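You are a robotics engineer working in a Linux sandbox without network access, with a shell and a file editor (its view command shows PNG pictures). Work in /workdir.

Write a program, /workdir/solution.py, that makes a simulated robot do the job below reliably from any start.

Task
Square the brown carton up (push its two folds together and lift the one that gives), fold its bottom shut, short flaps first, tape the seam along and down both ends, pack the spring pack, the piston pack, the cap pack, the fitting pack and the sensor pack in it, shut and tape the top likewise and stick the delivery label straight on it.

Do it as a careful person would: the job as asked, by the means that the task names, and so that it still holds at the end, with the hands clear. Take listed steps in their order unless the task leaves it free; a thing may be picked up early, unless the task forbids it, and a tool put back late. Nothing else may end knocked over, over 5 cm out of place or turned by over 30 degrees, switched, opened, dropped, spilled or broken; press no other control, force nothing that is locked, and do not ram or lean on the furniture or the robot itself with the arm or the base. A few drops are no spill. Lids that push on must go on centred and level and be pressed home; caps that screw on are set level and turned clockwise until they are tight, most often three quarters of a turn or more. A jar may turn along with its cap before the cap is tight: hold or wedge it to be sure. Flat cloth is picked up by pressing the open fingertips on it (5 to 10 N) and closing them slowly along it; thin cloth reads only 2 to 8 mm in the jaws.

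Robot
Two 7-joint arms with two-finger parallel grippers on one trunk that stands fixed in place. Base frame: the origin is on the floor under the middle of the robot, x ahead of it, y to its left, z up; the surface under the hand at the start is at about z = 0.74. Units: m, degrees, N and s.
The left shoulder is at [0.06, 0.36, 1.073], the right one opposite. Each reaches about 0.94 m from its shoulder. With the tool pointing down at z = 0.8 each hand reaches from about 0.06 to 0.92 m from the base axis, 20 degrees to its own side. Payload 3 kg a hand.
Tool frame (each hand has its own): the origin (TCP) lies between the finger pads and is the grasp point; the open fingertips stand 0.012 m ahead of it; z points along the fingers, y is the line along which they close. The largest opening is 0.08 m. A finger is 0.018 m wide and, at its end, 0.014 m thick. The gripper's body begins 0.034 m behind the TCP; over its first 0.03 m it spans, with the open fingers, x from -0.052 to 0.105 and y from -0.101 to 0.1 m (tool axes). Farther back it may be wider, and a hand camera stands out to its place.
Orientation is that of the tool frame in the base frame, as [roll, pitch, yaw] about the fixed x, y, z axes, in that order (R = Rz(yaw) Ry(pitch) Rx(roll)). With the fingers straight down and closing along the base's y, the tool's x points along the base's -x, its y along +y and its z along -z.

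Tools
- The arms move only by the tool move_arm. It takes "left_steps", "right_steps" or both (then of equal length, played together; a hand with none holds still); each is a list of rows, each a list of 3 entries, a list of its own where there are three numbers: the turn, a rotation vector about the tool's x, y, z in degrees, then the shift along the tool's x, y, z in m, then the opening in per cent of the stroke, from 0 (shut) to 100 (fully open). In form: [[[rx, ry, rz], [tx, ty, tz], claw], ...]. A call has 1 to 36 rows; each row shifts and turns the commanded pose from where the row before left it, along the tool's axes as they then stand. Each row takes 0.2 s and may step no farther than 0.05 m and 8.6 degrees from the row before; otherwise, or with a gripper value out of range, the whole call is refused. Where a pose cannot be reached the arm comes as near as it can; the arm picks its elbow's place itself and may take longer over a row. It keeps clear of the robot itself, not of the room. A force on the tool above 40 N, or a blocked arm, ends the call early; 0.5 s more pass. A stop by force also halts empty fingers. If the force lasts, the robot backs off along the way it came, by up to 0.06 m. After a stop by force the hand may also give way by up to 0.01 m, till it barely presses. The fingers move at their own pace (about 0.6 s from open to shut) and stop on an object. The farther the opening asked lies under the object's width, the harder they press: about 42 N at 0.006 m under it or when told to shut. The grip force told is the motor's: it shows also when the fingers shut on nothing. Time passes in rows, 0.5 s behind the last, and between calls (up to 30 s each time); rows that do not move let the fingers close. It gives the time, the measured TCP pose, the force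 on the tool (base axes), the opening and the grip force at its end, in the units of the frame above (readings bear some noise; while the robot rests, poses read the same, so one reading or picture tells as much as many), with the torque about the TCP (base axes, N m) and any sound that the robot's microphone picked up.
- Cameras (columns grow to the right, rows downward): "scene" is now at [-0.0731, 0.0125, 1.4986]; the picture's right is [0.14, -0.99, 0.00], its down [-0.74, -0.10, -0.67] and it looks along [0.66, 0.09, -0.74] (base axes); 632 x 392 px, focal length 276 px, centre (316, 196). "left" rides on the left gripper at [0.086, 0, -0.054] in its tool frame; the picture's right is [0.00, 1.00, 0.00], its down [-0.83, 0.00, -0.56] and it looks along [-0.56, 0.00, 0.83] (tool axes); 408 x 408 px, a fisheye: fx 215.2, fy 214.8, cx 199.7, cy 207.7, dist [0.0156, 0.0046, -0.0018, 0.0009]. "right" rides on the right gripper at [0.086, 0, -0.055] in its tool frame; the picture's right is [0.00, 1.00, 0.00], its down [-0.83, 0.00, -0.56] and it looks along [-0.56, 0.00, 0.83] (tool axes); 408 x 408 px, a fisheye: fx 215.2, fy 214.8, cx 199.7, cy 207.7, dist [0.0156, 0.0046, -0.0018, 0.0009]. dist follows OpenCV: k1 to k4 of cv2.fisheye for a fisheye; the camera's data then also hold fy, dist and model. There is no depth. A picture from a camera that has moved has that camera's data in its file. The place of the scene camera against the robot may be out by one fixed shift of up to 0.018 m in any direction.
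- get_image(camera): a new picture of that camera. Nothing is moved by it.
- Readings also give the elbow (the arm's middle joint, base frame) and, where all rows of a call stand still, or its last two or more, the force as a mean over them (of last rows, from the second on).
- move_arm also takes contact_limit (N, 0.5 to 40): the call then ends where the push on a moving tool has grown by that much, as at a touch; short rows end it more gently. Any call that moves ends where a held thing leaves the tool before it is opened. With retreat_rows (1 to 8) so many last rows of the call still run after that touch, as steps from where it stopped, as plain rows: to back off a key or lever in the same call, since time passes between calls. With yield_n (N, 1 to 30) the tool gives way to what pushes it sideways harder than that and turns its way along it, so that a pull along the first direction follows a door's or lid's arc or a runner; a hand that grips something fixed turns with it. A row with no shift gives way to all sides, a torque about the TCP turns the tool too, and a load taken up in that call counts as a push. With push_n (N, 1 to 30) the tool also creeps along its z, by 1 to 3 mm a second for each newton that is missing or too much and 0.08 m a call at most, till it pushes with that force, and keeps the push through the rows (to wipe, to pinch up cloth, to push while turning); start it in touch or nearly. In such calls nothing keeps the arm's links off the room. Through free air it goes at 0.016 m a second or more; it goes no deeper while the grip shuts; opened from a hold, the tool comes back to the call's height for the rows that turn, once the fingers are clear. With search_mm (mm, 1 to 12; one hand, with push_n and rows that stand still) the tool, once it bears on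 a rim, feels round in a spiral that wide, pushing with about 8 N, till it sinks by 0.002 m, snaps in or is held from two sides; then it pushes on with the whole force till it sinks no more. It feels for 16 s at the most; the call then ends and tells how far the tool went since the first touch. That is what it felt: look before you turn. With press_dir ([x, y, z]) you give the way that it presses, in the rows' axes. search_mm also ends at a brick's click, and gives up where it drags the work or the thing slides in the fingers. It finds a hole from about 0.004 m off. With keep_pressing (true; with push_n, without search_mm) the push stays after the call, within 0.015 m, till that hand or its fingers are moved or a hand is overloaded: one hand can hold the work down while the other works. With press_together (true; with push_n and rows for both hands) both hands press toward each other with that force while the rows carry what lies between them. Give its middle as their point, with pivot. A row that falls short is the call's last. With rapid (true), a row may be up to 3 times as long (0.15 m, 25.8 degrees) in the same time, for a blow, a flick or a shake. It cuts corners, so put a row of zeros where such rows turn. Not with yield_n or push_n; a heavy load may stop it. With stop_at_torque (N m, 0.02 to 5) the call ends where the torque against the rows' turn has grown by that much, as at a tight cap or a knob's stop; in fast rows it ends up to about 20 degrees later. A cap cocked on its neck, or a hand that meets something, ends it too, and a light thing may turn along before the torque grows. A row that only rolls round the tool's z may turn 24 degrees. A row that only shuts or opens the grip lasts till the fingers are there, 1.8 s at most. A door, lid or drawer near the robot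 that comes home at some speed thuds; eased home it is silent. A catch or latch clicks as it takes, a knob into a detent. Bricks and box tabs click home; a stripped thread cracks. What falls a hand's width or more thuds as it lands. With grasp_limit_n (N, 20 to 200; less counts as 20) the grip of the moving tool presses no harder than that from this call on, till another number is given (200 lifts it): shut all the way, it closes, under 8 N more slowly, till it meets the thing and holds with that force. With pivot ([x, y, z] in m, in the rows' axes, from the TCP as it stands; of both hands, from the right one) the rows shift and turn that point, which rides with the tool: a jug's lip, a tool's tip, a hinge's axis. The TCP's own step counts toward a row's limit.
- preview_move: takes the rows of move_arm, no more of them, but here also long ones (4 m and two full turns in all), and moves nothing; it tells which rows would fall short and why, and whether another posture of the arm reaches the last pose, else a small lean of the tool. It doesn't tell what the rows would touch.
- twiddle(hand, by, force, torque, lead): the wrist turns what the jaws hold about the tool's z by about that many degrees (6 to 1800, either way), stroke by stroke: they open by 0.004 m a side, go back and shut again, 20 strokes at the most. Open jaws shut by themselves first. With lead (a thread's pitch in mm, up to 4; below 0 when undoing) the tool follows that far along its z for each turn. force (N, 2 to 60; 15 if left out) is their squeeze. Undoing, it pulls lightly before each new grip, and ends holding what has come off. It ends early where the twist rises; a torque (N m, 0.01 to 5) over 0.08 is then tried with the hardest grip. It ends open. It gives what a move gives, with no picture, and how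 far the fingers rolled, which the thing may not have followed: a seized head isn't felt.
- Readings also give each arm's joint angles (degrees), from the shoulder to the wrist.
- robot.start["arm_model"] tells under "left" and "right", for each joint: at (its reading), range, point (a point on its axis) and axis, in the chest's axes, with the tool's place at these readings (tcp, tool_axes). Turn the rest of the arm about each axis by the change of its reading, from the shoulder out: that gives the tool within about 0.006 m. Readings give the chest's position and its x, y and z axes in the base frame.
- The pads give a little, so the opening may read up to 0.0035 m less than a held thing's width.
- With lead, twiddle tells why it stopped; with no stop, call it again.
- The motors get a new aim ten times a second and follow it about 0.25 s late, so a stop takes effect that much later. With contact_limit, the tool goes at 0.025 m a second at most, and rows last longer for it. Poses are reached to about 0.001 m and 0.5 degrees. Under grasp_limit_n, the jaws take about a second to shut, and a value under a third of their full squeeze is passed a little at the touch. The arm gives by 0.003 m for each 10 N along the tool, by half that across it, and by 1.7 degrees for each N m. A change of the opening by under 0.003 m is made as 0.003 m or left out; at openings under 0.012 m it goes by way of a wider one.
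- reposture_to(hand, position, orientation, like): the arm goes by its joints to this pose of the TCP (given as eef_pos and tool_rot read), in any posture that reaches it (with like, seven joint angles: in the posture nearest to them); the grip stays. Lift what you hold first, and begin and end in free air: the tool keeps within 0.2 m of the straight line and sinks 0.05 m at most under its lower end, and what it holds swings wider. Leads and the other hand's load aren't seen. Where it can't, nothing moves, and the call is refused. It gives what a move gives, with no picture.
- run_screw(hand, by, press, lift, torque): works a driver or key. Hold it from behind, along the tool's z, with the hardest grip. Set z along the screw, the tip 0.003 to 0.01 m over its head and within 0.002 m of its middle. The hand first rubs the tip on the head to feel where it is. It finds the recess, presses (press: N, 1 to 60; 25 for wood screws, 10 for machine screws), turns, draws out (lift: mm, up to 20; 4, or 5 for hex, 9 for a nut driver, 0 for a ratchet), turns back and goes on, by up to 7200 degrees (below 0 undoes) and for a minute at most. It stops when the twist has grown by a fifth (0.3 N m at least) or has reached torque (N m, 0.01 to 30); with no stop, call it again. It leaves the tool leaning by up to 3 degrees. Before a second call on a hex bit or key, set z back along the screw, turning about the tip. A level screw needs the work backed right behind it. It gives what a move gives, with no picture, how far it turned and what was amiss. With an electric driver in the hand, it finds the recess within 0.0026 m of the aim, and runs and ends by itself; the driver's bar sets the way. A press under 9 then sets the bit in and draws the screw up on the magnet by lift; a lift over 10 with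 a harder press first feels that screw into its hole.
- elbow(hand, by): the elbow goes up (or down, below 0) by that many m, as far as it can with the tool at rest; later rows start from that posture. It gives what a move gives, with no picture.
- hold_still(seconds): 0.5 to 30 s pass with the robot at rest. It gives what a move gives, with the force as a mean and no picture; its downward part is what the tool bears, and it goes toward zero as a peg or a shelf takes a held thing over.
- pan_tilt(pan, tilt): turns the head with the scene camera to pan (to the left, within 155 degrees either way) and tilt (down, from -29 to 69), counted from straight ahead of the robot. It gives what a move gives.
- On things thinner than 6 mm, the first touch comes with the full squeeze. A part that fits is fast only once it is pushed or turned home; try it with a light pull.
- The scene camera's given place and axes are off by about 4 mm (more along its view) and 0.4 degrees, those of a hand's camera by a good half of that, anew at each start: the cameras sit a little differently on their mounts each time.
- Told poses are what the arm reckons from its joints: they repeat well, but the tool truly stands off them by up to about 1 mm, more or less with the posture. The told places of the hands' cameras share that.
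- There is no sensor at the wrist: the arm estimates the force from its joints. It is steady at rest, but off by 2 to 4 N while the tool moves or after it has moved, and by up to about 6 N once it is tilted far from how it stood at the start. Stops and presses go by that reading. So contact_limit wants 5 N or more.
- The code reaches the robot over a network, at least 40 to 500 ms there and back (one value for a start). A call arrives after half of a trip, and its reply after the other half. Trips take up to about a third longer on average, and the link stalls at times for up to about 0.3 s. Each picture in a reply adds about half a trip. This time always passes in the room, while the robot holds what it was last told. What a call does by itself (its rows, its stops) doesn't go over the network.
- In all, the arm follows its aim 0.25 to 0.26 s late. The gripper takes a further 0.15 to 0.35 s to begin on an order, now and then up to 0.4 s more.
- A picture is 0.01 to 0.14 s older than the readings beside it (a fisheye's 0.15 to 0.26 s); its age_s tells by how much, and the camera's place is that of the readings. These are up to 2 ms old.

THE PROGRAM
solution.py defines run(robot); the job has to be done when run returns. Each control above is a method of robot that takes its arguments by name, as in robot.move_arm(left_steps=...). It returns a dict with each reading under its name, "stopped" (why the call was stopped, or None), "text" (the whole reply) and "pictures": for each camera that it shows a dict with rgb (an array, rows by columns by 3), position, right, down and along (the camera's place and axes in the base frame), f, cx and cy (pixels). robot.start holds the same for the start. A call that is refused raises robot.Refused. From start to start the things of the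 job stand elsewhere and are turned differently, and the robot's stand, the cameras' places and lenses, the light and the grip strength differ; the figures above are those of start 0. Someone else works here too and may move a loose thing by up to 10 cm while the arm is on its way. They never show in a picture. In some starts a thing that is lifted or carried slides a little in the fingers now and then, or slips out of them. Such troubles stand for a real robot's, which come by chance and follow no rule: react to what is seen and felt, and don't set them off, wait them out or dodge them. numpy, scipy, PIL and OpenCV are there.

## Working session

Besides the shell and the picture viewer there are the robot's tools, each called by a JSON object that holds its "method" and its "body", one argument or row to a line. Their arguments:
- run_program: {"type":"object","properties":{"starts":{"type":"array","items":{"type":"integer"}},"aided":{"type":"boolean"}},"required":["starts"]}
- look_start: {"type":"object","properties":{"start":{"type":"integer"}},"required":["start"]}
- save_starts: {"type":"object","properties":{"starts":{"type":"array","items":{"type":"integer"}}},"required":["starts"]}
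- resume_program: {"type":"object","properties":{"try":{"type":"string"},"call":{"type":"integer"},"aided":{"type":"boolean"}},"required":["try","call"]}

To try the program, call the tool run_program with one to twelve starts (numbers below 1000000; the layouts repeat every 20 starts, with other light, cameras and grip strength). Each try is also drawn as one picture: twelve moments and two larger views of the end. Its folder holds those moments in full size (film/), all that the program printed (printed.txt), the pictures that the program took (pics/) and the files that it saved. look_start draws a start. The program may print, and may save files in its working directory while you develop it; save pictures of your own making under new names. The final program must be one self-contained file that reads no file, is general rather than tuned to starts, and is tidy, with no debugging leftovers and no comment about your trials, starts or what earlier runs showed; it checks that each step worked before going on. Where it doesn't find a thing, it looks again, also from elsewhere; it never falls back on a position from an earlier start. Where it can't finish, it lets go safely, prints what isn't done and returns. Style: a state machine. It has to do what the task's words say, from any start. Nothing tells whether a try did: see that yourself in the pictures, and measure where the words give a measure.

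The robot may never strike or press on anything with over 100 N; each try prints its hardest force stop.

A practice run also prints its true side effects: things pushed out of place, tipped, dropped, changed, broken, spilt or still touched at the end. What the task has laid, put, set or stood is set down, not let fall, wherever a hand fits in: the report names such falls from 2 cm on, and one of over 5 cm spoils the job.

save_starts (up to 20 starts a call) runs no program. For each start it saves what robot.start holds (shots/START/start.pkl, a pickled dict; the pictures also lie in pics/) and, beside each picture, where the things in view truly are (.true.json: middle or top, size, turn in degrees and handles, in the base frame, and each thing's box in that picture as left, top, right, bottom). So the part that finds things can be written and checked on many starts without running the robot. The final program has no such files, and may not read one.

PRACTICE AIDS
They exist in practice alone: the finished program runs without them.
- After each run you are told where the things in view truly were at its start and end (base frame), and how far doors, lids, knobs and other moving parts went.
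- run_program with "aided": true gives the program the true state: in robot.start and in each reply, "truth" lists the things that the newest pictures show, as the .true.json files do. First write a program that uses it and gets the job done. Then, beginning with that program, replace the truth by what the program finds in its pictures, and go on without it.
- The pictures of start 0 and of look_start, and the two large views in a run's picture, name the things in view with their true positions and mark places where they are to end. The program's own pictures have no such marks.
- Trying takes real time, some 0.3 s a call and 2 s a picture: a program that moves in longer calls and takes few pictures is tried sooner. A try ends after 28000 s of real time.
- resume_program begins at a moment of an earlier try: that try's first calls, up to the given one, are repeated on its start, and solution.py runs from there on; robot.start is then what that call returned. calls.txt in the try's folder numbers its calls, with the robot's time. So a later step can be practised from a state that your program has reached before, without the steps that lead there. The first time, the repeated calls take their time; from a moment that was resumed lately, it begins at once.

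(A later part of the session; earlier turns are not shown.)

{"method": "run_program", "body": {
  "starts": [21,27,31,24],
  "aided": true
}}

```text
start 21: the program ran to its end; ended at 478 s after 240 calls; force stops 0; side effects: sp carton left bottom is still touched; sp carton right bottom is still touched; picture: runs/068_start21/film.png
truly, at the start (base frame, m): brown carton middle [0.725, -0.19, 0.742], turned -90.0 degrees; spring pack middle [0.617, 0.024, 0.756], turned -76.0 degrees; brown carton inside top [0.68, -0.19, 0.823], turned -90.0 degrees; piston pack middle [0.62, 0.175, 0.755], turned 30.0 degrees; cap pack middle [0.726, 0.119, 0.761], turned 89.0 degrees; fitting pack middle [0.705, 0.005, 0.755], turned -95.0 degrees; sensor pack middle [0.84, -0.021, 0.758], turned -89.0 degrees; delivery label middle [0.815, 0.115, 0.815], turned -90.0 degrees; label feeder middle [0.841, 0.115, 0.777], turned -90.0 degrees; brown carton back bottom flap middle [0.634, -0.35, 0.751], turned to 0.0 degrees (shut 90.0, open 0.0); brown carton right bottom flap middle [0.637, -0.39, 0.745], turned to -0.0 degrees (shut 90.0, open 0.0); brown carton back wall middle [0.725, -0.35, 0.751], turned to 178.0 degrees (shut 90.0, open 0.0); brown carton front bottom flap middle [0.634, -0.19, 0.742], turned to 0.0 degrees (shut 90.0, open 0.0); brown carton left bottom flap middle [0.638, -0.15, 0.748], turned to 0.0 degrees (shut 90.0, open 0.0); brown carton left wall middle [0.725, -0.15, 0.748], turned to 2.0 degrees (shut 90.0, open 0.0); brown carton back top flap middle [0.816, -0.35, 0.751], turned to 0.0 degrees (shut 90.0, open 0.0)
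truly, at the end (base frame, m): brown carton middle [0.64, -0.223, 0.871], turned 1.0 degrees; spring pack middle [0.702, 0.227, 0.756], turned -76.0 degrees; brown carton inside top [0.638, -0.141, 0.916], turned 1.0 degrees; piston pack middle [0.62, 0.175, 0.755], turned 30.0 degrees; cap pack middle [0.601, 0.288, 0.761], turned 89.0 degrees; fitting pack middle [0.801, 0.248, 0.755], turned -96.0 degrees; sensor pack middle [0.697, 0.129, 0.758], turned -1.0 degrees; delivery label middle [0.815, 0.115, 0.815], turned -90.0 degrees; brown carton back bottom flap middle [0.642, -0.031, 0.952], turned to -42.8 degrees (shut 90.0, open 0.0); brown carton back wall middle [0.642, -0.059, 0.871], turned to 92.4 degrees (shut 90.0, open 0.0); brown carton right bottom flap middle [0.723, -0.137, 0.909], turned to 102.6 degrees (shut 90.0, open 0.0); brown carton left bottom flap middle [0.559, -0.144, 0.909], turned to 103.1 degrees (shut 90.0, open 0.0); brown carton right wall middle [0.763, -0.138, 0.871], turned to 87.6 degrees (shut 90.0, open 0.0); brown carton left wall middle [0.519, -0.143, 0.871], turned to 87.6 degrees (shut 90.0, open 0.0); brown carton back top flap middle [0.642, -0.059, 0.78], turned to 0.1 degrees (shut 90.0, open 0.0); brown carton front bottom flap middle [0.64, -0.25, 0.952], turned to -43.0 degrees (shut 90.0, open 0.0)
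truly, parts that move: brown carton back bottom flap turns from 90 (shut) to 0 (open) degrees: 0 at the start, -90.2 to 0.4 on the way, -42.8 at the end; brown carton right bottom flap turns from 90 (shut) to 0 (open) degrees: -0 at the start, -0.1 to 102.6 on the way, 102.6 at the end; brown carton back wall turns from 90 (shut) to 0 (open) degrees: 178 at the start, 46.6 to 178 on the way, 92.4 at the end; brown carton front bottom flap turns from 90 (shut) to 0 (open) degrees: 0 at the start, -90.3 to 0.2 on the way, -43 at the end; brown carton left bottom flap turns from 90 (shut) to 0 (open) degrees: 0 at the start, 0 to 103.7 on the way, 103.1 at the end; brown carton left wall turns from 90 (shut) to 0 (open) degrees: 2 at the start, 2 to 133.4 on the way, 87.6 at the end; brown carton back top flap turns from 90 (shut) to 0 (open) degrees: 0 at the start, -0.3 to 5.3 on the way, 0.1 at the end; brown carton front top flap turns from 90 (shut) to 0 (open) degrees: 0 at the start, 0 to 1.9 on the way, 1.9 at the end
[168] Trouble in state shut: the hand found nothing to bear down on
[187] Trouble in state shut: the hand found nothing to bear down on
[222] Trouble in state shut: the hand found nothing to bear down on
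[240] HALT the hand found nothing to bear down on
[240] halted
[240] real 923 s

start 27: the program ran to its end; ended at 177 s after 100 calls; force stops 0; side effects: none; picture: runs/068_start27/film.png
truly, at the start (base frame, m): brown carton middle [0.519, -0.173, 0.742], turned -81.0 degrees; spring pack middle [0.492, 0.226, 0.756], turned 97.0 degrees; brown carton inside top [0.475, -0.18, 0.823], turned -81.0 degrees; piston pack middle [0.405, 0.262, 0.755], turned 132.0 degrees; cap pack middle [0.534, 0.122, 0.761], turned -80.0 degrees; fitting pack middle [0.506, 0.011, 0.755], turned 79.0 degrees; sensor pack middle [0.62, 0.006, 0.758], turned -10.0 degrees; delivery label middle [0.655, 0.17, 0.815], turned -121.0 degrees; brown carton back wall middle [0.544, -0.331, 0.751], turned to 178.0 degrees (shut 90.0, open 0.0); brown carton back top flap middle [0.634, -0.317, 0.751], turned to 0.0 degrees (shut 90.0, open 0.0); brown carton front top flap middle [0.609, -0.159, 0.742], turned to 0.0 degrees (shut 90.0, open 0.0); brown carton back bottom flap middle [0.454, -0.346, 0.751], turned to 0.0 degrees (shut 90.0, open 0.0); brown carton left wall middle [0.512, -0.134, 0.748], turned to 2.0 degrees (shut 90.0, open 0.0); brown carton left top flap middle [0.599, -0.12, 0.748], turned to 0.0 degrees (shut 90.0, open 0.0); brown carton front bottom flap middle [0.428, -0.188, 0.742], turned to 0.0 degrees (shut 90.0, open 0.0); label feeder middle [0.677, 0.156, 0.777], turned -121.0 degrees
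truly, at the end (base frame, m): brown carton middle [0.519, -0.173, 0.742], turned -81.0 degrees; spring pack middle [0.492, 0.226, 0.756], turned 97.0 degrees; brown carton inside top [0.475, -0.18, 0.823], turned -81.0 degrees; piston pack middle [0.402, 0.23, 0.755], turned 176.0 degrees; cap pack middle [0.479, 0.329, 0.761], turned -81.0 degrees; fitting pack middle [0.437, 0.11, 0.755], turned 80.0 degrees; sensor pack middle [0.599, 0.29, 0.758], turned -11.0 degrees; delivery label middle [0.655, 0.17, 0.815], turned -121.0 degrees; red tape gun middle [0.544, -0.528, 0.769], turned 5.0 degrees; brown carton left bottom flap middle [0.426, -0.147, 0.748], turned to 0.0 degrees (shut 90.0, open 0.0); brown carton left wall middle [0.512, -0.134, 0.748], turned to 2.0 degrees (shut 90.0, open 0.0); label feeder middle [0.677, 0.156, 0.777], turned -121.0 degrees; brown carton back bottom flap middle [0.454, -0.346, 0.751], turned to 0.0 degrees (shut 90.0, open 0.0); brown carton back wall middle [0.544, -0.331, 0.751], turned to 178.0 degrees (shut 90.0, open 0.0); brown carton front bottom flap middle [0.428, -0.188, 0.742], turned to 0.0 degrees (shut 90.0, open 0.0); brown carton left top flap middle [0.599, -0.12, 0.748], turned to 0.0 degrees (shut 90.0, open 0.0)
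truly, parts that move: brown carton back wall turns from 90 (shut) to 0 (open) degrees: 178 at the start, 178 to 178 on the way, 178 at the end; brown carton back top flap turns from 90 (shut) to 0 (open) degrees: 0 at the start, 0 to 0 on the way, 0 at the end; brown carton front top flap turns from 90 (shut) to 0 (open) degrees: 0 at the start, 0 to 0 on the way, 0 at the end; brown carton back bottom flap turns from 90 (shut) to 0 (open) degrees: 0 at the start, 0 to 0 on the way, 0 at the end; brown carton left wall turns from 90 (shut) to 0 (open) degrees: 2 at the start, 2 to 2 on the way, 2 at the end; brown carton left top flap turns from 90 (shut) to 0 (open) degrees: 0 at the start, 0 to 0 on the way, 0 at the end; brown carton front bottom flap turns from 90 (shut) to 0 (open) degrees: 0 at the start, 0 to 0 on the way, 0 at the end; brown carton left bottom flap turns from 90 (shut) to 0 (open) degrees: 0 at the start, 0 to 0 on the way, 0 at the end
[82] Trouble in state align: a hand did not get to its pose
[83] Trouble in letting go: a hand did not get to its pose
[84] Trouble in letting go: a hand did not get to its pose
[86] Trouble in letting go: a hand did not get to its pose
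[88] Trouble in state align: a hand did not get to its pose
[89] Trouble in letting go: a hand did not get to its pose
[90] Trouble in letting go: a hand did not get to its pose
[92] Trouble in letting go: a hand did not get to its pose
[94] Trouble in state align: a hand did not get to its pose
[95] Trouble in letting go: a hand did not get to its pose
[96] Trouble in letting go: a hand did not get to its pose
[98] Trouble in letting go: a hand did not get to its pose
[100] HALT a hand did not get to its pose
[100] halted
[100] real 320 s

start 31: the program ran to its end; ended at 514 s after 230 calls; force stops 0; side effects: sp carton left bottom is still touched; sp carton right bottom is still touched; picture: runs/068_start31/film.png
truly, at the start (base frame, m): brown carton middle [0.645, -0.216, 0.742], turned -78.0 degrees; spring pack middle [0.521, -0.013, 0.756], turned 171.0 degrees; brown carton inside top [0.601, -0.226, 0.823], turned -78.0 degrees; piston pack middle [0.497, 0.163, 0.755], turned 98.0 degrees; cap pack middle [0.623, 0.024, 0.761], turned -65.0 degrees; fitting pack middle [0.819, -0.119, 0.755], turned -100.0 degrees; sensor pack middle [0.644, 0.116, 0.758], turned 93.0 degrees; delivery label middle [0.772, 0.035, 0.815], turned -90.0 degrees; brown carton back bottom flap middle [0.589, -0.392, 0.751], turned to 0.0 degrees (shut 90.0, open 0.0); label feeder middle [0.798, 0.035, 0.777], turned -90.0 degrees; brown carton front bottom flap middle [0.555, -0.235, 0.742], turned to 0.0 degrees (shut 90.0, open 0.0); brown carton back wall middle [0.678, -0.373, 0.751], turned to 178.0 degrees (shut 90.0, open 0.0); brown carton left bottom flap middle [0.551, -0.195, 0.748], turned to 0.0 degrees (shut 90.0, open 0.0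); brown carton left wall middle [0.636, -0.177, 0.748], turned to 2.0 degrees (shut 90.0, open 0.0); brown carton back top flap middle [0.767, -0.354, 0.751], turned to 0.0 degrees (shut 90.0, open 0.0); brown carton front top flap middle [0.734, -0.197, 0.742], turned to 0.0 degrees (shut 90.0, open 0.0)
truly, at the end (base frame, m): brown carton middle [0.581, -0.264, 0.871], turned 1.0 degrees; spring pack middle [0.503, 0.07, 0.756], turned 173.0 degrees; brown carton inside top [0.58, -0.183, 0.916], turned 1.0 degrees; piston pack middle [0.497, 0.163, 0.755], turned 98.0 degrees; cap pack middle [0.581, 0.206, 0.761], turned -65.0 degrees; fitting pack middle [0.738, 0.191, 0.755], turned -101.0 degrees; sensor pack middle [0.644, 0.116, 0.758], turned 93.0 degrees; delivery label middle [0.772, 0.035, 0.815], turned -90.0 degrees; brown carton back bottom flap middle [0.582, -0.073, 0.952], turned to -42.3 degrees (shut 90.0, open 0.0); brown carton back wall middle [0.582, -0.101, 0.871], turned to 90.9 degrees (shut 90.0, open 0.0); brown carton left bottom flap middle [0.5, -0.184, 0.912], turned to 98.6 degrees (shut 90.0, open 0.0); brown carton right bottom flap middle [0.663, -0.181, 0.913], turned to 97.4 degrees (shut 90.0, open 0.0); brown carton left wall middle [0.46, -0.183, 0.871], turned to 89.1 degrees (shut 90.0, open 0.0); brown carton right wall middle [0.703, -0.181, 0.871], turned to 89.1 degrees (shut 90.0, open 0.0); brown carton front bottom flap middle [0.581, -0.292, 0.952], turned to -42.4 degrees (shut 90.0, open 0.0); brown carton back top flap middle [0.582, -0.101, 0.78], turned to 0.8 degrees (shut 90.0, open 0.0)
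truly, parts that move: brown carton back bottom flap turns from 90 (shut) to 0 (open) degrees: 0 at the start, -90 to 0.2 on the way, -42.3 at the end; brown carton front bottom flap turns from 90 (shut) to 0 (open) degrees: 0 at the start, -90 to 0.1 on the way, -42.4 at the end; brown carton back wall turns from 90 (shut) to 0 (open) degrees: 178 at the start, 47.1 to 178 on the way, 90.9 at the end; brown carton left bottom flap turns from 90 (shut) to 0 (open) degrees: 0 at the start, 0 to 101 on the way, 98.6 at the end; brown carton left wall turns from 90 (shut) to 0 (open) degrees: 2 at the start, 2 to 132.9 on the way, 89.1 at the end; brown carton back top flap turns from 90 (shut) to 0 (open) degrees: 0 at the start, -0.2 to 1.3 on the way, 0.8 at the end; brown carton front top flap turns from 90 (shut) to 0 (open) degrees: 0 at the start, 0 to 1.9 on the way, 0.4 at the end; brown carton left top flap turns from 90 (shut) to 0 (open) degrees: 0 at the start, 0 to 0 on the way, 0 at the end
[14] Trouble in state clear: the fingers met something on their way to the spring pack
[176] Trouble in state shut: the hand found nothing to bear down on
[195] Trouble in state shut: the hand found nothing to bear down on
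[230] HALT the hand found nothing to bear down on
[230] halted
[230] real 939 s

start 24: the program ran to its end; ended at 396 s after 191 calls; force stops 0; side effects: sp carton left bottom is still touched; sp carton right bottom is still touched; picture: runs/068_start24/film.png
truly, at the start (base frame, m): brown carton middle [0.626, -0.078, 0.742], turned -83.0 degrees; spring pack middle [0.544, 0.136, 0.756], turned -92.0 degrees; brown carton inside top [0.581, -0.084, 0.823], turned -83.0 degrees; piston pack middle [0.558, 0.247, 0.755], turned -7.0 degrees; cap pack middle [0.678, 0.334, 0.761], turned -5.0 degrees; fitting pack middle [0.667, 0.191, 0.755], turned 125.0 degrees; sensor pack middle [0.8, 0.081, 0.758], turned -12.0 degrees; delivery label middle [0.804, 0.301, 0.815], turned -105.0 degrees; brown carton front bottom flap middle [0.535, -0.089, 0.742], turned to 0.0 degrees (shut 90.0, open 0.0); brown carton left wall middle [0.621, -0.038, 0.748], turned to 2.0 degrees (shut 90.0, open 0.0); brown carton left bottom flap middle [0.534, -0.049, 0.748], turned to 0.0 degrees (shut 90.0, open 0.0); brown carton back wall middle [0.645, -0.237, 0.751], turned to 178.0 degrees (shut 90.0, open 0.0); brown carton back bottom flap middle [0.554, -0.248, 0.751], turned to 0.0 degrees (shut 90.0, open 0.0); brown carton front top flap middle [0.716, -0.067, 0.742], turned to 0.0 degrees (shut 90.0, open 0.0); brown carton left top flap middle [0.708, -0.028, 0.748], turned to 0.0 degrees (shut 90.0, open 0.0); brown carton back top flap middle [0.736, -0.226, 0.751], turned to 0.0 degrees (shut 90.0, open 0.0)
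truly, at the end (base frame, m): brown carton middle [0.59, -0.28, 0.871], turned 1.0 degrees; spring pack middle [0.539, 0.329, 0.756], turned -92.0 degrees; brown carton inside top [0.589, -0.199, 0.916], turned 1.0 degrees; piston pack middle [0.558, 0.247, 0.755], turned -7.0 degrees; cap pack middle [0.678, 0.334, 0.761], turned -5.0 degrees; fitting pack middle [0.667, 0.191, 0.755], turned 125.0 degrees; sensor pack middle [0.8, 0.081, 0.758], turned -12.0 degrees; delivery label middle [0.804, 0.301, 0.815], turned -105.0 degrees; brown carton back bottom flap middle [0.594, -0.089, 0.952], turned to -42.6 degrees (shut 90.0, open 0.0); brown carton back wall middle [0.595, -0.117, 0.871], turned to 92.4 degrees (shut 90.0, open 0.0); brown carton left bottom flap middle [0.511, -0.201, 0.913], turned to 96.7 degrees (shut 90.0, open 0.0); brown carton right bottom flap middle [0.674, -0.196, 0.915], turned to 94.6 degrees (shut 90.0, open 0.0); brown carton left wall middle [0.471, -0.2, 0.871], turned to 87.6 degrees (shut 90.0, open 0.0); brown carton right wall middle [0.714, -0.197, 0.871], turned to 87.6 degrees (shut 90.0, open 0.0); brown carton front bottom flap middle [0.591, -0.308, 0.952], turned to -42.8 degrees (shut 90.0, open 0.0); brown carton back top flap middle [0.595, -0.117, 0.78], turned to 0.2 degrees (shut 90.0, open 0.0)
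truly, parts that move: brown carton front bottom flap turns from 90 (shut) to 0 (open) degrees: 0 at the start, -90.7 to 0.1 on the way, -42.8 at the end; brown carton left wall turns from 90 (shut) to 0 (open) degrees: 2 at the start, 2 to 133.3 on the way, 87.6 at the end; brown carton left bottom flap turns from 90 (shut) to 0 (open) degrees: 0 at the start, 0 to 97.3 on the way, 96.7 at the end; brown carton back wall turns from 90 (shut) to 0 (open) degrees: 178 at the start, 46.7 to 178 on the way, 92.4 at the end; brown carton back bottom flap turns from 90 (shut) to 0 (open) degrees: 0 at the start, -90 to 0.4 on the way, -42.6 at the end; brown carton front top flap turns from 90 (shut) to 0 (open) degrees: 0 at the start, 0 to 1.9 on the way, 1.9 at the end; brown carton left top flap turns from 90 (shut) to 0 (open) degrees: 0 at the start, 0 to 0 on the way, -0 at the end; brown carton back top flap turns from 90 (shut) to 0 (open) degrees: 0 at the start, -0.3 to 1.2 on the way, 0.2 at the end
[118] Trouble in state shut: the hand found nothing to bear down on
[136] Trouble in state shut: the hand found nothing to bear down on
[173] Trouble in state shut: the hand found nothing to bear down on
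[191] HALT the hand found nothing to bear down on
[191] halted
[191] real 776 s
```

```bash
cd /workdir && ./lg 068_start24 78 136; ./lg 068_start27 70 100
```

```text
# /workdir/runs/068_start24
78 156s :1677 L(623,-98,981) o3.2/33N R(557,-262,982) o3.0/33N C=(591,-262,871)y0t90 C_back_wall=91 C_left_wall=89 C_right_wall=89
79 160s bend:1680 L(624,-38,922)F(-2,2,4) miss3/0 o3.2/33N R(557,-321,922)F(4,-9,8) miss2/0 o3.0/33N C_back_B=-90 C_front_B=-91
80 169s hold_still wait:1682
81 171s bend:1683 L(624,-57,966)F(0,3,2) o3.2/33N R(557,-302,966)F(1,-6,5) o3.0/33N C_back_B=-42 C_front_B=-42
82 173s jaws:1685 L(623,-59,964) R(557,-300,964)F(1,-2,3) miss2/0
83 174s :1687 L(624,-19,1009) R(556,-340,1010)F(3,-2,2)
==== inspect (call 83, real 371 s)
84 177s see_carton>go_both:1693 L(503,-78,1140) R(503,-283,1139)
85 179s reposture_to ease>reposture:1693 L(503,-77,1140)
 SEE carton (590,-181)y-0.2 (89.3,-42.5,-41.6,5.4,0.4) q0.72
==== crease (call 88, real 391 s)
89 189s go_alone>go_both:1710 L(500,260,1100) R(711,-181,1030) 
90 190s press:1711 R(712,-181,1025)
91 191s press:1711 R(712,-182,1011) miss8/0 STOP row 1 (right hand): touch C=(592,-267,871)y3t90 C_right_wall=87 C_back_wall=93
92 192s press:1711 R(712,-181,1011)F(1,-0,6) miss3/0
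93 198s :1714 R(638,-180,932)F(-1,2,4) C=(600,-265,871)y2t90 C_right_B=91 C_left_wall=88
94 200s :1717 R(656,-181,1022) C=(595,-266,871)y2t90 C_right_B=45
==== inspect (call 94, real 419 s)
95 202s see_carton>go_both:1693 L(503,-77,1140) R(503,-284,1140)F(2,1,3)
 SEE carton (595,-185)y1.9 (86.5,-43.6,-41.9,4.5,45.8) q0.72
==== crease (call 98, real 433 s)
99 212s go_alone>go_both:1710 L(500,260,1100) R(473,-189,1030)
100 212s press:1711 R(472,-189,1025)
101 214s press:1711 R(473,-189,1011) miss8/0 STOP row 1 (right hand): touch
102 214s press:1711 R(473,-189,1011)F(-0,0,7) miss3/0 C=(595,-263,872)y3t90 C_left_wall=86
103 220s :1714 R(546,-187,932)F(3,1,4) C=(586,-263,872)y1t90 C_left_B=90 C_left_wall=88
104 222s :1717 R(528,-187,1022) C=(589,-263,871)y1t90 C_left_B=44
==== inspect (call 104, real 460 s)
105 225s see_carton>go_both:1693 L(504,-84,1140) R(509,-291,1140)
 SEE carton (590,-182)y1.3 (86.5,-43.6,-42.2,48.5,46.0) q0.74
==== shut (call 108, real 473 s)
109 237s go_both:1728 L(540,10,943) R(590,-167,1022) o0.0/25N
110 238s :1729 L(540,-40,943) R(590,-167,972) o0.0/26N
111 240s :1730 R(591,-167,914)F(-0,-2,10) miss2/0 o0.0/26N C_right_B=84 C_left_B=84
112 241s bear_down:1731 R(591,-167,913)F(1,-1,11) miss3/1 o0.0/26N
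113 242s bear_down:1731 R(591,-167,912)F(0,-1,11) miss4/1 o0.0/26N
114 244s bear_down:1731 R(591,-167,908)F(1,-1,8) o0.0/26N C_right_B=88 C_left_B=89
115 245s bear_down:1731 R(590,-167,906)F(-2,-1,10) o0.0/26N
116 246s bear_down:1731 R(590,-167,906)F(-2,-0,13) miss4/0 o0.0/26N
117 247s bear_down:1731 R(591,-167,905)F(-3,-2,14) miss4/1 o0.0/26N C_right_B=90 C_left_B=93
!!!! Trouble in state shut: the hand found nothing to bear down on
119 248s release:1426 L(540,-17,964) R(590,-188,923)F(1,-1,6) o0.0/25N C=(589,-282,871)y2t90 C_right_B=78 C_left_B=78
120 253s go:1426 L(501,260,1099)
121 257s go:1426 R(499,-499,1100) C_left_B=52 C_left_wall=86 C_right_B=52 C_front_T=2
122 259s go:1426 L(501,260,1099)
==== inspect (call 122, real 519 s)
123 262s see_carton>go_both:1693 L(500,-81,1139) R(505,-287,1140)
 SEE carton (589,-200)y2.1 (85.7,-43.7,-42.8,57.2,52.8) q0.72
==== shut (call 126, real 533 s)
127 272s go_both:1728 L(537,-7,944) R(589,-185,1022) o0.0/26N
128 273s :1729 L(538,-57,944) R(589,-184,972) o0.0/26N
129 276s :1730 R(589,-184,915)F(-1,-2,10) miss3/1 o0.0/26N C_left_B=84 C_right_B=84
130 277s bear_down:1731 R(589,-184,914)F(-1,-1,12) miss4/1 o0.0/26N
131 278s bear_down:1731 R(588,-184,912)F(-0,-1,9) miss3/1 o0.0/26N C_left_B=86 C_right_B=86 C_left_wall=88
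132 279s bear_down:1731 R(588,-184,908)F(-0,-2,6) o0.0/26N C_left_B=88 C_right_B=88
133 281s bear_down:1731 R(588,-184,906)F(-1,-2,10) miss2/1 o0.0/26N C_left_B=90 C_right_B=90
134 282s bear_down:1731 R(589,-184,905)F(-2,-2,12) miss3/1 o0.0/25N C_left_B=92
135 283s bear_down:1731 R(589,-184,904)F(-2,-2,12) miss4/1 o0.0/26N C_left_B=94 C_right_B=93
!!!! Trouble in state shut: the hand found nothing to bear down on
# /workdir/runs/068_start27
 SEE piston pack (403,262)y131.6 0.03
71 137s restage>pick:1585 L(403,263,797)
72 139s restage>pick:1585 L(403,263,767)
73 142s grip>jaws:1585 L(403,263,767) o49.8/27N
74 143s restage>pick:1585 L(403,262,787) o49.8/27N piston=(404,261,775)y132
75 146s restage>go:1585 L(400,231,792) o49.8/27N piston=(402,231,781)y176
76 148s make_room>restage:1585 L(400,230,767) o49.8/26N STOP row 1 (left hand): touchi piston=(402,230,755)y176
77 150s restage>jaws:1585 L(400,230,767)
78 152s make_room>restage:1585 L(400,230,897)
 SEE piston pack (401,230)y175.9 0.03
==== clear (call 80, real 284 s)
==== align (call 80, real 284 s)
81 156s see_carton>go_both:1591 L(406,102,993) miss241/22 q(52,1,-9,127,165,-33,-144) R(477,-406,1118) miss118/35 q(1,-27,-10,140,7,63,-38) {'left hand out of reach, approached as far as the arm can': 'row 6 (row 6: joint 5, 6 at its end (1 is at the shoulder)
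!!!! Trouble in state align: a hand did not get to its pose
83 157s release:1426 L(403,104,998) miss24/1 q(53,0,-9,128,164,-33,-142) R(477,-406,1118) {'left hand out of reach, approached as far as the arm can': 'row 1 (row 1: joint 5, 6 at its end (1 is at the shoulder); short by 0.009 m and 0.0 degrees)'}
!!!! Trouble in letting go: a hand did not get to its pose
84 159s go:1426 L(404,105,999) miss208/28 q(52,0,-9,128,164,-33,-143) {'left hand out of reach, approached as far as the arm can': 'row 2 (row 2: joint 5, 6 at its end (1 is at the shoulder); short by 0.04 m and 6.0 degrees)'}
!!!! Trouble in letting go: a hand did not get to its pose
85 161s go:1426 R(501,-500,1099)
86 162s go:1426 L(405,107,999) miss207/28 q(52,-0,-9,128,164,-33,-142) {'left hand out of reach, approached as far as the arm can': 'row 2 (row 2: joint 5, 6 at its end (1 is at the shoulder); short by 0.041 m and 6.0 degrees)'}
!!!! Trouble in letting go: a hand did not get to its pose
==== align (call 86, real 296 s)
87 163s see_carton>go_both:1591 L(405,98,1003) miss232/21 q(53,0,-8,127,164,-33,-143) R(496,-481,1104) miss197/59 q(-7,-18,-9,134,-1,64,-20) {'left hand out of reach, approached as far as the arm can': 'row 2 (row 2: joint 5, 6 at its end (1 is at the shoulder
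!!!! Trouble in state align: a hand did not get to its pose
89 165s release:1426 L(402,100,1008) miss24/1 q(53,-1,-8,128,163,-33,-143) R(496,-482,1104) {'left hand out of reach, approached as far as the arm can': 'row 1 (row 1: joint 5, 6 at its end (1 is at the shoulder); short by 0.009 m and 1.0 degrees)'}
!!!! Trouble in letting go: a hand did not get to its pose
90 166s go:1426 L(402,100,1008) miss209/30 q(53,-1,-8,128,163,-33,-143) {'left hand out of reach, approached as far as the arm can': 'row 2 (row 2: joint 5, 6 at its end (1 is at the shoulder); short by 0.035 m and 5.0 degrees)'}
!!!! Trouble in letting go: a hand did not get to its pose
91 167s go:1426 R(500,-500,1100)
92 169s go:1426 L(402,101,1008) miss208/30 q(53,-1,-8,128,163,-33,-143) {'left hand out of reach, approached as far as the arm can': 'row 2 (row 2: joint 5, 6 at its end (1 is at the shoulder); short by 0.034 m and 5.0 degrees)'}
!!!! Trouble in letting go: a hand did not get to its pose
==== align (call 92, real 307 s)
93 170s see_carton>go_both:1591 L(404,93,1012)F(1,2,-3) miss223/20 q(53,-1,-8,127,164,-33,-144) R(495,-481,1104) miss197/59 q(-7,-18,-9,134,-1,64,-20) {'left hand out of reach, approached as far as the arm can': 'row 2 (row 2: joint 5, 6 at its end (1 is at th
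!!!! Trouble in state align: a hand did not get to its pose
95 171s release:1426 L(400,94,1017)F(2,0,-3) miss24/1 q(53,-2,-8,128,163,-33,-142) R(495,-481,1104) {'left hand out of reach, approached as far as the arm can': 'row 1 (row 1: joint 5, 6 at its end (1 is at the shoulder); short by 0.009 m and 1.0 degrees)'}
!!!! Trouble in letting go: a hand did not get to its pose
96 173s go:1426 L(401,97,1016)F(2,-0,-4) miss208/31 q(53,-2,-8,128,163,-33,-143) {'left hand out of reach, approached as far as the arm can': 'row 2 (row 2: joint 5, 6 at its end (1 is at the shoulder); short by 0.033 m and 5.0 degrees)'}
!!!! Trouble in letting go: a hand did not get to its pose
97 174s go:1426 R(500,-500,1099)
98 175s go:1426 L(402,99,1016)F(2,0,-4) miss206/31 q(53,-3,-8,128,163,-33,-144) {'left hand out of reach, approached as far as the arm can': 'row 2 (row 2: joint 5, 6 at its end (1 is at the shoulder); short by 0.032 m and 5.0 degrees)'}
!!!! Trouble in letting go: a hand did not get to its pose
==== align (call 98, real 316 s)
99 176s see_carton>go_both:1591 L(403,91,1020)F(3,2,-2) miss216/19 q(53,-2,-8,128,164,-33,-144) R(495,-481,1103) miss197/58 q(-7,-18,-9,134,-0,64,-21) {'left hand out of reach, approached as far as the arm can': 'row 2 (row 2: joint 5, 6 at its end (1 is at th
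!!!! HALT a hand did not get to its pose
!!!! halted
!!!! real 320 s
```

```bash
cd /workdir && grep -n "shut" runs/058_start13/log.txt runs/059_start13/log.txt runs/06[0-2]_start13/log.txt | cut -c1-260 | head -60
```

```text
runs/058_start13/log.txt:1:==== shut (call 90, real 1 s)
runs/060_start13/log.txt:20:==== shut (call 276, real 320 s)
runs/061_start13/log.txt:1:==== shut (call 276, real 57 s)
runs/062_start13/log.txt:33:==== shut (call 300, real 72 s)
```

```bash
cd /workdir && ./lg 058_start13 90 108; ./lg 062_start13 298 316; ./lg 068_start21 156 170;  ./lg 068_start31 164 178
```

```text
# /workdir/runs/058_start13
91 192s see_carton>go_both:1651 L(492,-78,1141) R(495,-285,1140) C=(582,-262,871)y0t90 spring=(488,286,756)y34 piston=(543,91,755)y63 cap=(595,245,761)y54 fitting=(634,141,755)y30 sensor=(520,188,758)y-83 delivery_label=(750,157,815)y-95 C_front_B=-42 C_back_B
 SEE carton (581,-181)y0.7 (89.0,-41.6,-42.1,3.2) q0.75
95 198s go_alone>go_both:1657 L(501,260,1101) R(703,-179,1030) 
96 199s crease_short_flap>press:1657 R(703,-179,1025)
97 201s crease_short_flap>press:1657 R(703,-179,1011) miss8/0 STOP row 1 (right hand): touch C=(582,-264,871)y1t90
98 202s crease_short_flap>press:1657 R(702,-179,1011)F(-0,-1,5) miss3/0 
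99 208s crease_short_flap:1657 R(628,-180,1031) C=(579,-269,871)y3t90 C_right_B=44 C_right_wall=86 C_back_wall=94 C_left_wall=86
100 210s go_alone>go_both:1657 L(500,260,1100) R(459,-183,1030) 
101 210s crease_short_flap>press:1657 R(459,-183,1025)
102 212s crease_short_flap>press:1657 R(459,-183,1011) miss8/0 STOP row 1 (right hand): touch
103 213s crease_short_flap>press:1657 R(459,-183,1011)F(1,-1,5) miss3/0
104 219s crease_short_flap:1657 R(532,-182,1030) C=(574,-267,871)y1t90 C_left_B=44 C_front_B=-48
105 223s go_both:1663 L(533,12,946)F(1,3,1) R(579,-166,1021) o0.0/18N
106 224s :1664 L(533,-38,946) R(579,-165,971) o0.0/17N
107 227s :1665 R(580,-166,918)F(-1,1,15) miss5/1 o0.0/18N C_right_B=82 C_left_B=82
108 228s bear_down:1666 R(580,-166,917)F(-1,0,15) miss5/1 o0.0/17N
# /workdir/runs/062_start13
 SEE carton (579,-181)y-0.6 (90.1,-41.6,-38.2,44.5,42.9) q0.97
==== shut (call 300, real 72 s)
301 642s go_both:1730 L(537,13,868) R(580,-166,943) o0.0/16N
302 643s :1731 L(536,-37,868)F(1,3,3) R(579,-166,892) o0.0/16N
303 645s :1732 R(580,-167,836)F(1,-1,7) miss2/0 o0.0/16N C_right_T=84 C_left_T=84
304 647s bear_down:1733 R(580,-167,836)F(-2,-1,14) miss5/0 o0.0/15N
305 648s bear_down:1733 R(580,-167,836)F(0,-1,16) miss6/0 o0.0/16N
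306 652s :1734 L(535,-133,880)F(-0,4,8) miss4/0 C=(581,-265,792)y180t90 piston=(534,-193,762)y90 cap=(595,-192,764)y89 fitting=(532,-197,792)y-90 sensor=(594,-193,803)y91 C_back_T=60 C_right_T=88 C_left_T=88
307 654s :1735 R(578,-230,898) o0.0/16N
308 655s :1737 L(535,-139,866)F(0,6,9) miss4/0 C_back_T=81
309 658s :1741 R(623,-325,871) C=(582,-267,792)y180t90 piston=(534,-195,762)y90 sensor=(594,-195,803)y91
310 662s :1742 R(624,-226,865)F(0,-6,6) miss4/0 C=(583,-265,792)y-180t90 sensor=(595,-193,803)y92 C_front_T=83
311 665s hold_still wait:1743
312 667s :1744 L(535,-93,906) R(624,-270,907) C_front_T=44 C_back_T=45
313 672s see_carton>go_both:1745 L(494,-77,1140) R(491,-284,1141)
 SEE carton (580,-184)y0.5 (90.1,49.2,42.2,86.6,86.0) q0.99
==== tape (call 316, real 127 s)
# /workdir/runs/068_start21
 SEE carton (642,-118)y1.9 (85.8,-42.9,-41.7,45.0,46.4) q0.78
==== shut (call 158, real 608 s)
159 321s go_both:1728 L(591,74,945)F(-3,-2,-2) R(641,-103,1022) o0.0/33N
160 322s :1729 L(592,24,945) R(641,-102,972) o0.0/33N
161 325s :1730 R(642,-103,914)F(0,-2,3) miss2/0 o0.0/34N C_right_B=84 C_left_B=84
162 326s bear_down:1731 R(642,-103,914)F(1,-2,6) miss5/0 o0.0/33N
163 327s bear_down:1731 R(641,-102,908)F(-2,1,3) o0.0/33N C_right_B=88 C_left_B=89
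164 328s bear_down:1731 R(641,-102,906)F(-2,0,3) miss3/0 o0.0/33N
165 330s bear_down:1731 R(642,-102,905)F(-3,-0,8) miss5/1 o0.0/33N C_right_B=90 C_left_B=92
166 331s bear_down:1731 R(642,-102,902)F(-4,-0,8) miss4/1 o0.0/34N C_right_B=96 C_left_B=97
167 332s bear_down:1731 R(642,-102,900)F(-4,-0,8) miss5/1 o0.0/33N C_right_B=100 C_left_B=100
!!!! Trouble in state shut: the hand found nothing to bear down on
169 333s release:1426 L(591,46,965) R(642,-123,917) o0.0/33N C=(640,-223,871)y2t90 C_right_B=82 C_left_B=82
170 337s go:1426 L(501,260,1100)
# /workdir/runs/068_start31
 SEE carton (578,-186)y1.6 (86.2,-43.4,-47.0,50.2,48.6) q0.74
==== shut (call 166, real 662 s)
167 374s go_both:1728 L(528,7,945) R(578,-170,1022)F(3,-0,2) o0.0/26N
168 376s :1729 L(530,-43,945) R(579,-170,971) o0.0/26N
169 378s :1730 R(579,-170,914)F(2,-2,6) miss2/0 o0.0/26N C_right_B=84 C_left_B=84
170 380s bear_down:1731 R(579,-170,912)F(3,-2,9) miss3/1 o0.0/26N C_right_B=86 C_left_B=86
171 381s bear_down:1731 R(579,-170,908)F(3,-1,7) o0.0/26N C=(575,-270,871)y1t90 C_right_B=88 C_left_B=88
172 383s bear_down:1731 R(579,-170,906)F(2,-1,8) o0.0/26N C_right_B=90 C_left_B=90
173 384s bear_down:1731 R(579,-171,905)F(1,-0,12) miss4/1 o0.0/26N
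174 385s bear_down:1731 R(579,-171,904)F(1,-0,12) miss4/1 o0.0/26N C_left_B=94
175 387s bear_down:1731 R(579,-170,902)F(1,0,11) miss4/1 o0.0/26N C_right_B=95 C_left_B=97
!!!! Trouble in state shut: the hand found nothing to bear down on
177 388s release:1426 L(529,-20,964) R(579,-191,920)F(3,-0,4) o0.0/25N C=(575,-288,871)y1t90 C_right_B=80 C_left_B=80
178 393s go:1426 L(501,260,1100)
```

```bash
cd /workdir && grep -h "commanded pose" runs/*/log.txt | sed 's/^.*STOP/STOP/; s/^.*{/{/' | sed 's/[0-9.]\+/N/g' | cut -c1-170 | sort | uniq -c | sort -rn | head -20; grep -ho "{'[^:]*':" runs/*/log.txt | sed 's/[0-9.]\+/N/g' | sort | uniq -c | sort -rn | head -20; sed -n 1,12p runs/068_start27/calls.txt | cut -c1-200; ./lg 068_start27 55 72;  ./lg 068_start31 5 24
```

```text
     31 STOP stopped in row N (right hand): the force on the tool changed by as much as was asked; the commanded pose now l 
     15 STOP stopped in row N (left hand): the force on the tool changed by as much as was asked; the commanded pose now li 
      9 {"left joints allow a turn about the tool's z of": [N, -N], 'stopped in row N (left hand)': "the force on the tool changed by as much as was asked; the commanded pose now
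      7 STOP t=N stop= stopped in row N (left hand): the force on the tool passed its limit at N N (the readings are from after the stop); the commanded pose is now the measured 
      7 RuntimeError: stopped in row N (left hand): the force on the tool passed its limit at N N (the readings are from after the stop); the commanded pose is now the measured o
      6 STOP stopped in row N (left hand): the force on the tool changed by as much as was asked; the commanded pose now li sensor=(N,N,N)y-N
      6 !!!! Trouble in state shut: stopped in row N (right hand): the force on the tool passed its limit at N N (the readings are from after the stop); the commanded pose is now
      5 STOP stopped in row N (left hand): the force on the tool changed by as much as was asked; the commanded pose now li spring=(N,N,N)y-N
      5  t=N stop= stopped in row N (right hand): the force on the tool changed by as much as was asked; the commanded pose now lies on the row's line, as far along as the tool g
      4 {"right joints allow a turn about the tool's z of": [N, -N], 'stopped in row N (right hand)': "the force on the tool changed by as much as was asked; the commanded pose n
      4 STOP t=N stop= stopped in row N (right hand): the force on the tool passed its limit at N N (the readings are from after the stop); the commanded pose is now the measured
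      4 STOP stopped in row N (left hand): the force on the tool changed by as much as was asked; the commanded pose now li cap=(N,N,N)y-N
      4 STOP stopped in row N (left hand): the arm was blocked (arm near the other arm); the commanded pose is now the mea 
      4 !!!! Trouble in state splay: stopped in row N (left hand): the arm was blocked (arm near the other arm); the commanded pose is now the measured one
      3 STOP stopped in row N (right hand): the force on the tool changed by as much as was asked; the commanded pose now l red_tape_gun=(N,-N,N)yN
      3 STOP stopped in row N (left hand): the force on the tool changed by as much as was asked; the commanded pose now li fitting=(N,N,N)yN
      3 RuntimeError: stopped in row N (right hand): the force on the tool passed its limit at N N (the readings are from after the stop); the commanded pose is now the measured 
      2 STOP t=N stop= stopped in row N (right hand): the held thing left the tool; the commanded pose is now the measured one
      2 STOP stopped in row N (right hand): the force on the tool changed by as much as was asked; the commanded pose now l C=(N,-N,N)yNtN C_inside=()yN C_right_wall=N C_back_wal
      2 STOP stopped in row N (left hand): the force on the tool changed by as much as was asked; the commanded pose now li cap=(N,N,N)yN
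    110 {'taken':
     49 {'name':
     26 {'heard':
     21 {'left hand out of reach, approached as far as the arm can':
      6 {'right hand out of reach, approached as far as the arm can':
      3 {'stops so far':
1 1.3 s move_arm
2 2.3 s move_arm
3 2.6 s get_image
4 3.1 s get_image
5 5.5 s move_arm
6 6.5 s move_arm
7 6.7 s get_image
8 7.1 s get_image
9 35.8 s move_arm
10 36.8 s move_arm
11 37.0 s get_image
12 38.6 s move_arm
# /workdir/runs/068_start27
55 113s go_alone>go_both:1585 L(489,69,909) R(500,-500,1100)
 SEE cap pack (489,69)y99.4 0.042
58 116s restage>pick:1585 L(488,68,809)
59 118s restage>pick:1585 L(489,69,779)
60 120s grip>jaws:1585 L(488,69,778) o45.0/26N cap=(489,68,761)y-82 fitting=(437,110,755)y80
61 121s restage>pick:1585 L(489,68,799) o45.0/26N cap=(489,68,781)y-82
62 124s restage>go:1585 L(478,330,803) o45.0/26N cap=(479,329,786)y-81
63 126s make_room>restage:1585 L(479,330,778) o45.0/27N STOP row 1 (left hand): touchi cap=(479,329,761)y-81
64 128s restage>jaws:1585 L(479,330,778)
65 129s make_room>restage:1585 L(480,330,909)
 SEE cap pack (478,329)y98.2 0.042
==== clear (call 67, real 247 s)
68 134s go_alone>go_both:1585 L(404,260,897) R(500,-500,1100)
 SEE piston pack (403,262)y131.6 0.03
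71 137s restage>pick:1585 L(403,263,797)
72 139s restage>pick:1585 L(403,263,767)
# /workdir/runs/068_start31
5 6s look_round:1575 L(721,200,1050) R(720,-449,1052) red_tape_gun=(644,-628,769)y5 
 SEE gun (640,-623)y7.0
 SEE label (768,36)y-0.1
 SEE spring pack (520,-15)y173.1 0.032
 SEE piston pack (495,162)y98.4 0.03
 SEE fitting pack (820,-120)y79.2 0.03
 SEE sensor pack (642,117)y92.8 0.036
 SEE cap pack (622,25)y115.1 0.042
 SURVEY True (888,-562,-130) (580,-295)y0.0 (580,-180)y0.0 (600,-200)y21.0
==== clear (call 8, real 61 s)
9 35s go_alone>go_both:1585 L(520,-14,899) R(500,-499,1099)
 SEE spring pack (518,-12)y171.1 0.032
12 38s restage>pick:1585 L(519,-13,798) spring=(510,-76,756)y176
13 40s restage>pick:1585 L(519,-13,783) miss14/0 q(31,35,8,117,-8,29,36) STOP row 1 (left hand): touchi
!!!! Trouble in state clear: the fingers met something on their way to the spring pack
15 42s release:1426 L(519,-13,813) R(500,-499,1099)
16 45s go:1426 L(499,260,1100)
17 46s go:1426 R(500,-500,1100)
18 48s go:1426 L(499,260,1100)
==== clear (call 18, real 106 s)
19 52s go_alone>go_both:1585 L(517,-13,898) R(500,-500,1100)
 SEE spring pack (509,-77)y173.3 0.032
==== clear (call 21, real 117 s)
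22 58s go_alone>go_both:1585 L(509,-77,899) R(500,-501,1100)
 SEE spring pack (507,-76)y176.1 0.032
```

```bash
cd /workdir && cat dev/kin.py | head -90; cat dev/mock.py
```

```text
import pickle, math, numpy as np
from scipy.spatial.transform import Rotation as Rot
_s=pickle.load(open('/workdir/shots/0/start.pkl','rb'))
CH=np.array([0,0,1.073])
def _rm(a,t):
    K=np.array([[0,-a[2],a[1]],[a[2],0,-a[0]],[-a[1],a[0],0]]); return np.eye(3)+math.sin(t)*K+(1-math.cos(t))*K@K
class Arm:
    def __init__(s,h):
        m=_s['arm_model'][h]; s.h=h
        s.q0=np.array(m['at']); s.lo,s.hi=np.array(m['range']).T
        s.pt=np.array(m['point'])+CH; s.ax=np.array(m['axis']); s.ax/=np.linalg.norm(s.ax,axis=1)[:,None]
        s.tcp=np.array(m['tcp'])+CH; s.R=Rot.from_matrix(np.array(m['tool_axes']).T).as_matrix()
    def fk(s,q):
        R=np.eye(3); t=np.zeros(3); P=[];A=[]
        for i in range(7):
            P.append(R@s.pt[i]+t); A.append(R@s.ax[i])
            M=_rm(s.ax[i],math.radians(q[i]-s.q0[i])); t=R@(s.pt[i]-M@s.pt[i])+t; R=R@M
        return R@s.tcp+t,R@s.R,np.array(P),np.array(A)
    def ik(s,p,R,q,it=60,pref=None,w=0.0):
        q=np.array(q,float)
        for _ in range(it):
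            p1,R1,P,A=s.fk(q)
            e=np.r_[p-p1,0.3*Rot.from_matrix(R@R1.T).as_rotvec()]
            J=np.vstack([np.cross(A,p1-P).T,0.3*A.T])
            n=np.linalg.norm(e)
            if n<2e-4 and not w: break
            if n>0.08: e*=0.08/n
            free=np.ones(7,bool)
            for k in range(3):
                Jf=J*free; Ji=Jf.T@np.linalg.inv(Jf@Jf.T+1e-4*np.eye(6)); d=np.degrees(Ji@e)
                if w:
                    mid=(s.lo+s.hi)/2; x=(q-mid)/((s.hi-s.lo)/2)
                    g=-20*x**7*w+(0 if pref is None else 0.1*w*(pref-q))
                    d+=((np.eye(7)-Ji@Jf)@(g*free))
                bad=((q+d<s.lo+1)&(d<0))|((q+d>s.hi-1)&(d>0))
                if not (bad&free).any(): break
                free&=~bad
            q=np.clip(q+d*free,s.lo+1,s.hi-1)
        p1,R1,P,A=s.fk(q)
        return q,np.linalg.norm(p-p1)+0.3*Rot.from_matrix(R@R1.T).magnitude()
    def margin(s,q): return np.minimum(q-s.lo,s.hi-q).min()
    def solutions(s,p,R,n=30,seed=0):
        rng=np.random.default_rng(seed); out=[]
        for i in range(n):
            q=s.q0+rng.normal(size=7)*[40,25,40,20,60,40,90] if i else s.q0
            q,e=s.ik(p,R,np.clip(q,s.lo+5,s.hi-5),40)
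            if e>2e-3: continue
            q,e=s.ik(p,R,q,30,w=1); q,e=s.ik(p,R,q)
            if e<1e-3 and all(np.abs(q-o).max()>25 for o in out): out.append(q)
        return sorted(out,key=lambda q:-s.margin(q))
    def follow(s,poses,q,w=0.5,name=''):
        """continue from q through the poses; prints worst error, margin, lowest elbow and wrist"""
        p0,R0,_,_=s.fk(q); worst=0; mg=99; le=lw=9; Q=[]
        for t in poses:
            p,R=t[0],t[1]
            rv=Rot.from_matrix(R0.T@R).as_rotvec(); k=max(1,math.ceil(np.linalg.norm(p-p0)/0.04),math.ceil(np.degrees(np.linalg.norm(rv))/8))
            for j in range(1,k+1):
                pp=p0+(p-p0)*j/k; RR=R0@Rot.from_rotvec(rv*j/k).as_matrix()
                q,e=s.ik(pp,RR,q,3,w=w); q,e=s.ik(pp,RR,q,15)
                P=s.fk(q)[2]; worst=max(worst,e); mg=min(mg,s.margin(q)); le=min(le,P[3,2]); lw=min(lw,P[4,2])
            p0,R0=p,R; Q.append(q)
        if name: print('%-28s %s err %.4f margin %3.0f elbow z %.2f wrist z %.2f q'%(name,s.h[0],worst,mg,le,lw),np.round(q).astype(int))
        return q,worst,mg,Q
ARM={h:Arm(h) for h in ('left','right')}
def V(*a): return np.array(a, float)
def unit(v): v=np.asarray(v,float); return v/np.linalg.norm(v)
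def rot(axis, deg): return Rot.from_rotvec(unit(axis)*math.radians(deg)).as_matrix()
X,Y,Z=np.eye(3)
def frame(z, x):
    z=unit(z); x=unit(np.asarray(x,float)-z*np.dot(x,z)); return np.column_stack([x,np.cross(z,x),z])
def sd(t): return math.sin(math.radians(t))
def cd(t): return math.cos(math.radians(t))
import sys,traceback; sys.path.insert(0,'/workdir/dev')
from kin import ARM
__name__='x'
exec(open('/workdir/dev/layouts.py').read())
for f in ('20_poses','30_arms','40_scene','50_job'): exec(compile(open(f'/workdir/src/{f}.py').read(),f,'exec'))
def swivel(h,q):
    p,R,P,A=ARM[h].fk(q); s=P[1]; w=P[4]; e=P[3]; u=unit(w-s); up=unit(Z-u*u[2]); out=np.cross(up,u)*SIDE[h]
    return math.degrees(math.atan2((e-s)@out,(e-s)@up))
class Mock:
    class Refused(Exception): pass
    def __init__(s):
        s.start=pickle.load(open('/workdir/shots/0/start.pkl','rb')); s.r={k:v for k,v in s.start.items()}; s.t=0; s.n=0
        s.q={h:ARM[h].q0 for h in HANDS}; s.p={h:Pose(vec(*s.r[h+'_eef_pos']),DOWN,.08) for h in HANDS}
    def where(s): return '>'.join(f'{f.name}:{f.lineno}' for f in traceback.extract_stack() if f.filename=='50_job' and f.name not in('run','<lambda>'))
    def move_arm(s,**k):
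        s.n+=1; N=max(len(k.get(h+'_steps',[])) for h in HANDS); assert 0<N<=36; s.t+=.2*N+.8; bad={}; hh=ag=1
        for i in range(N):
          for h in HANDS:
            if h+'_steps' not in k: continue
            r,t,o=k[h+'_steps'][i]; assert np.linalg.norm(r)<8.6 and np.linalg.norm(t)<.05,(r,t,s.where())
            p=s.p[h]; p=s.p[h]=Pose(p.at+p.axes@t,p.axes@turn(vec(*r),1),o*.0008)
            A=ARM[h]; q,e=A.ik(p.at,p.axes,s.q[h],2,w=.5); q,e=A.ik(p.at,p.axes,q,12); s.q[h]=q
            if e>.003: bad[h]=(round(e,3),np.round(p.at,2),np.round(q))
          C=[]
          for h in HANDS:
            p_,R_,P_,A_=ARM[h].fk(s.q[h]); ch=[P_[1],P_[2],P_[3],P_[4],p_-.207*R_[:,2],p_-.12*R_[:,2]]
            C.append(np.vstack([np.linspace(a,b,15) for a,b in zip(ch,ch[1:])]))
          ag=min(ag,cKDTree(C[0]).query(C[1])[0].min())
          P=[hand_points(round(s.p[h].opening,2))@s.p[h].axes.T+s.p[h].at for h in HANDS]
          if np.linalg.norm(s.p['left'].at-s.p['right'].at)<.35: hh=min(hh,cKDTree(P[0]).query(P[1])[0].min())
          for h,pts in zip(HANDS,P):
            c=clearance(pts,job.scene.fixtures()[:2]+job.scene.fixtures()[5:]) if job.scene.gun else 1
            if min(c,pts[:,2].min()-TABLE+.001)<0: bad['hit'+h]=round(c,3),round(pts[:,2].min(),3)
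          if job.done==6 and 'slide' not in s.where():
            c=Block(job.box.spot,span(.247),span(.167),(0,.107)).clearance(np.vstack(P))
            if c<.002: bad['box']=round(c,3)
        if ag<.185: bad['armgap']=round(ag,3),round(swivel('right',s.q['right']))
        if hh<.015: bad['hands']=round(hh,3)
        if bad: print('  ',s.where(),str(bad).replace('np.float64',''))
        for h in HANDS:
            p=s.p[h]; s.r.update({h+'_eef_pos':p.at,h+'_tool_rot':Rotation.from_matrix(p.axes).as_euler('xyz',degrees=True),h+'_opening':p.opening if p.opening>0 or not job.has_gun else .022,h+'_joint angles':s.q[h],h+'_gripper_force':20,h+'_ft_force':(0,SIDE[h]*20,0) if 'roll_box' in s.where() else (0,0,0)})
        s.r['stopped']='touch' if 'press' in s.where() and 'contact_limit' in k else None
        return dict(s.r)
    def hold_still(s,seconds): s.t+=seconds; return dict(s.r)
    def reposture_to(s,hand,**k):
        print('   ease',hand,s.where(),np.round(s.q[hand])); p=s.p[hand]; s.q[hand]=ARM[hand].ik(p.at,p.axes,k['like'])[0]; print('      ->',np.round(s.q[hand]),round(swivel(hand,s.q[hand]))); s.t+=3; s.r[hand+'_joint angles']=s.q[hand]; return dict(s.r)
from scipy.spatial import cKDTree
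pics=[0]
def look(s,*h): pics[0]+=len(h); return [None]*len(h)
Arms.look=look; Arms.grip=lambda s,h,*a: s.jaws(h,0.0)
find_carton=lambda v,f,g,a,sp:(g,a[0],1); find_gun=lambda v,g:g; find_label=lambda v,a,g:g; find_label_on=lambda v,g,h:g; tape_cover=lambda *a:[1]
find_packed=lambda v,p,b,t:vec({'p':-.05,'c':.015}.get(p.name[0],-.09),-.02,t)
Scene.find_packs=lambda s,v,n:list(n)
def survey(s,v):
    s.leaflet=L['leaflet']; s.gun=L['gun']; s.label=L['label']; s.packs={p.name:p.at(sp) for p,sp in L['packs'].items()}; s.carton=(L['flat'],flat_block(L['flat']).faces())
    t=L['table']; g=ground(0); loc=t.spot.local(g)
    s.area=((loc[...,0]>t.along[0])&(loc[...,1]>t.left[0])&(loc[...,1]<t.left[1])&(g[...,0]<s.leaflet[0])).astype(np.uint8)
    s.opening,s.work,s.taping=s.opening_spot(),s.work_spot(),s.taping_spot(); return True
Scene.survey=survey
for k in map(int,sys.argv[1:]):
    L=layout(k); m=Mock(); job=Job(m); pics[0]=0; print('LAYOUT',k); job.run(job.survey); print('sim',round(m.t),'calls',m.n,'pics',pics[0])
```

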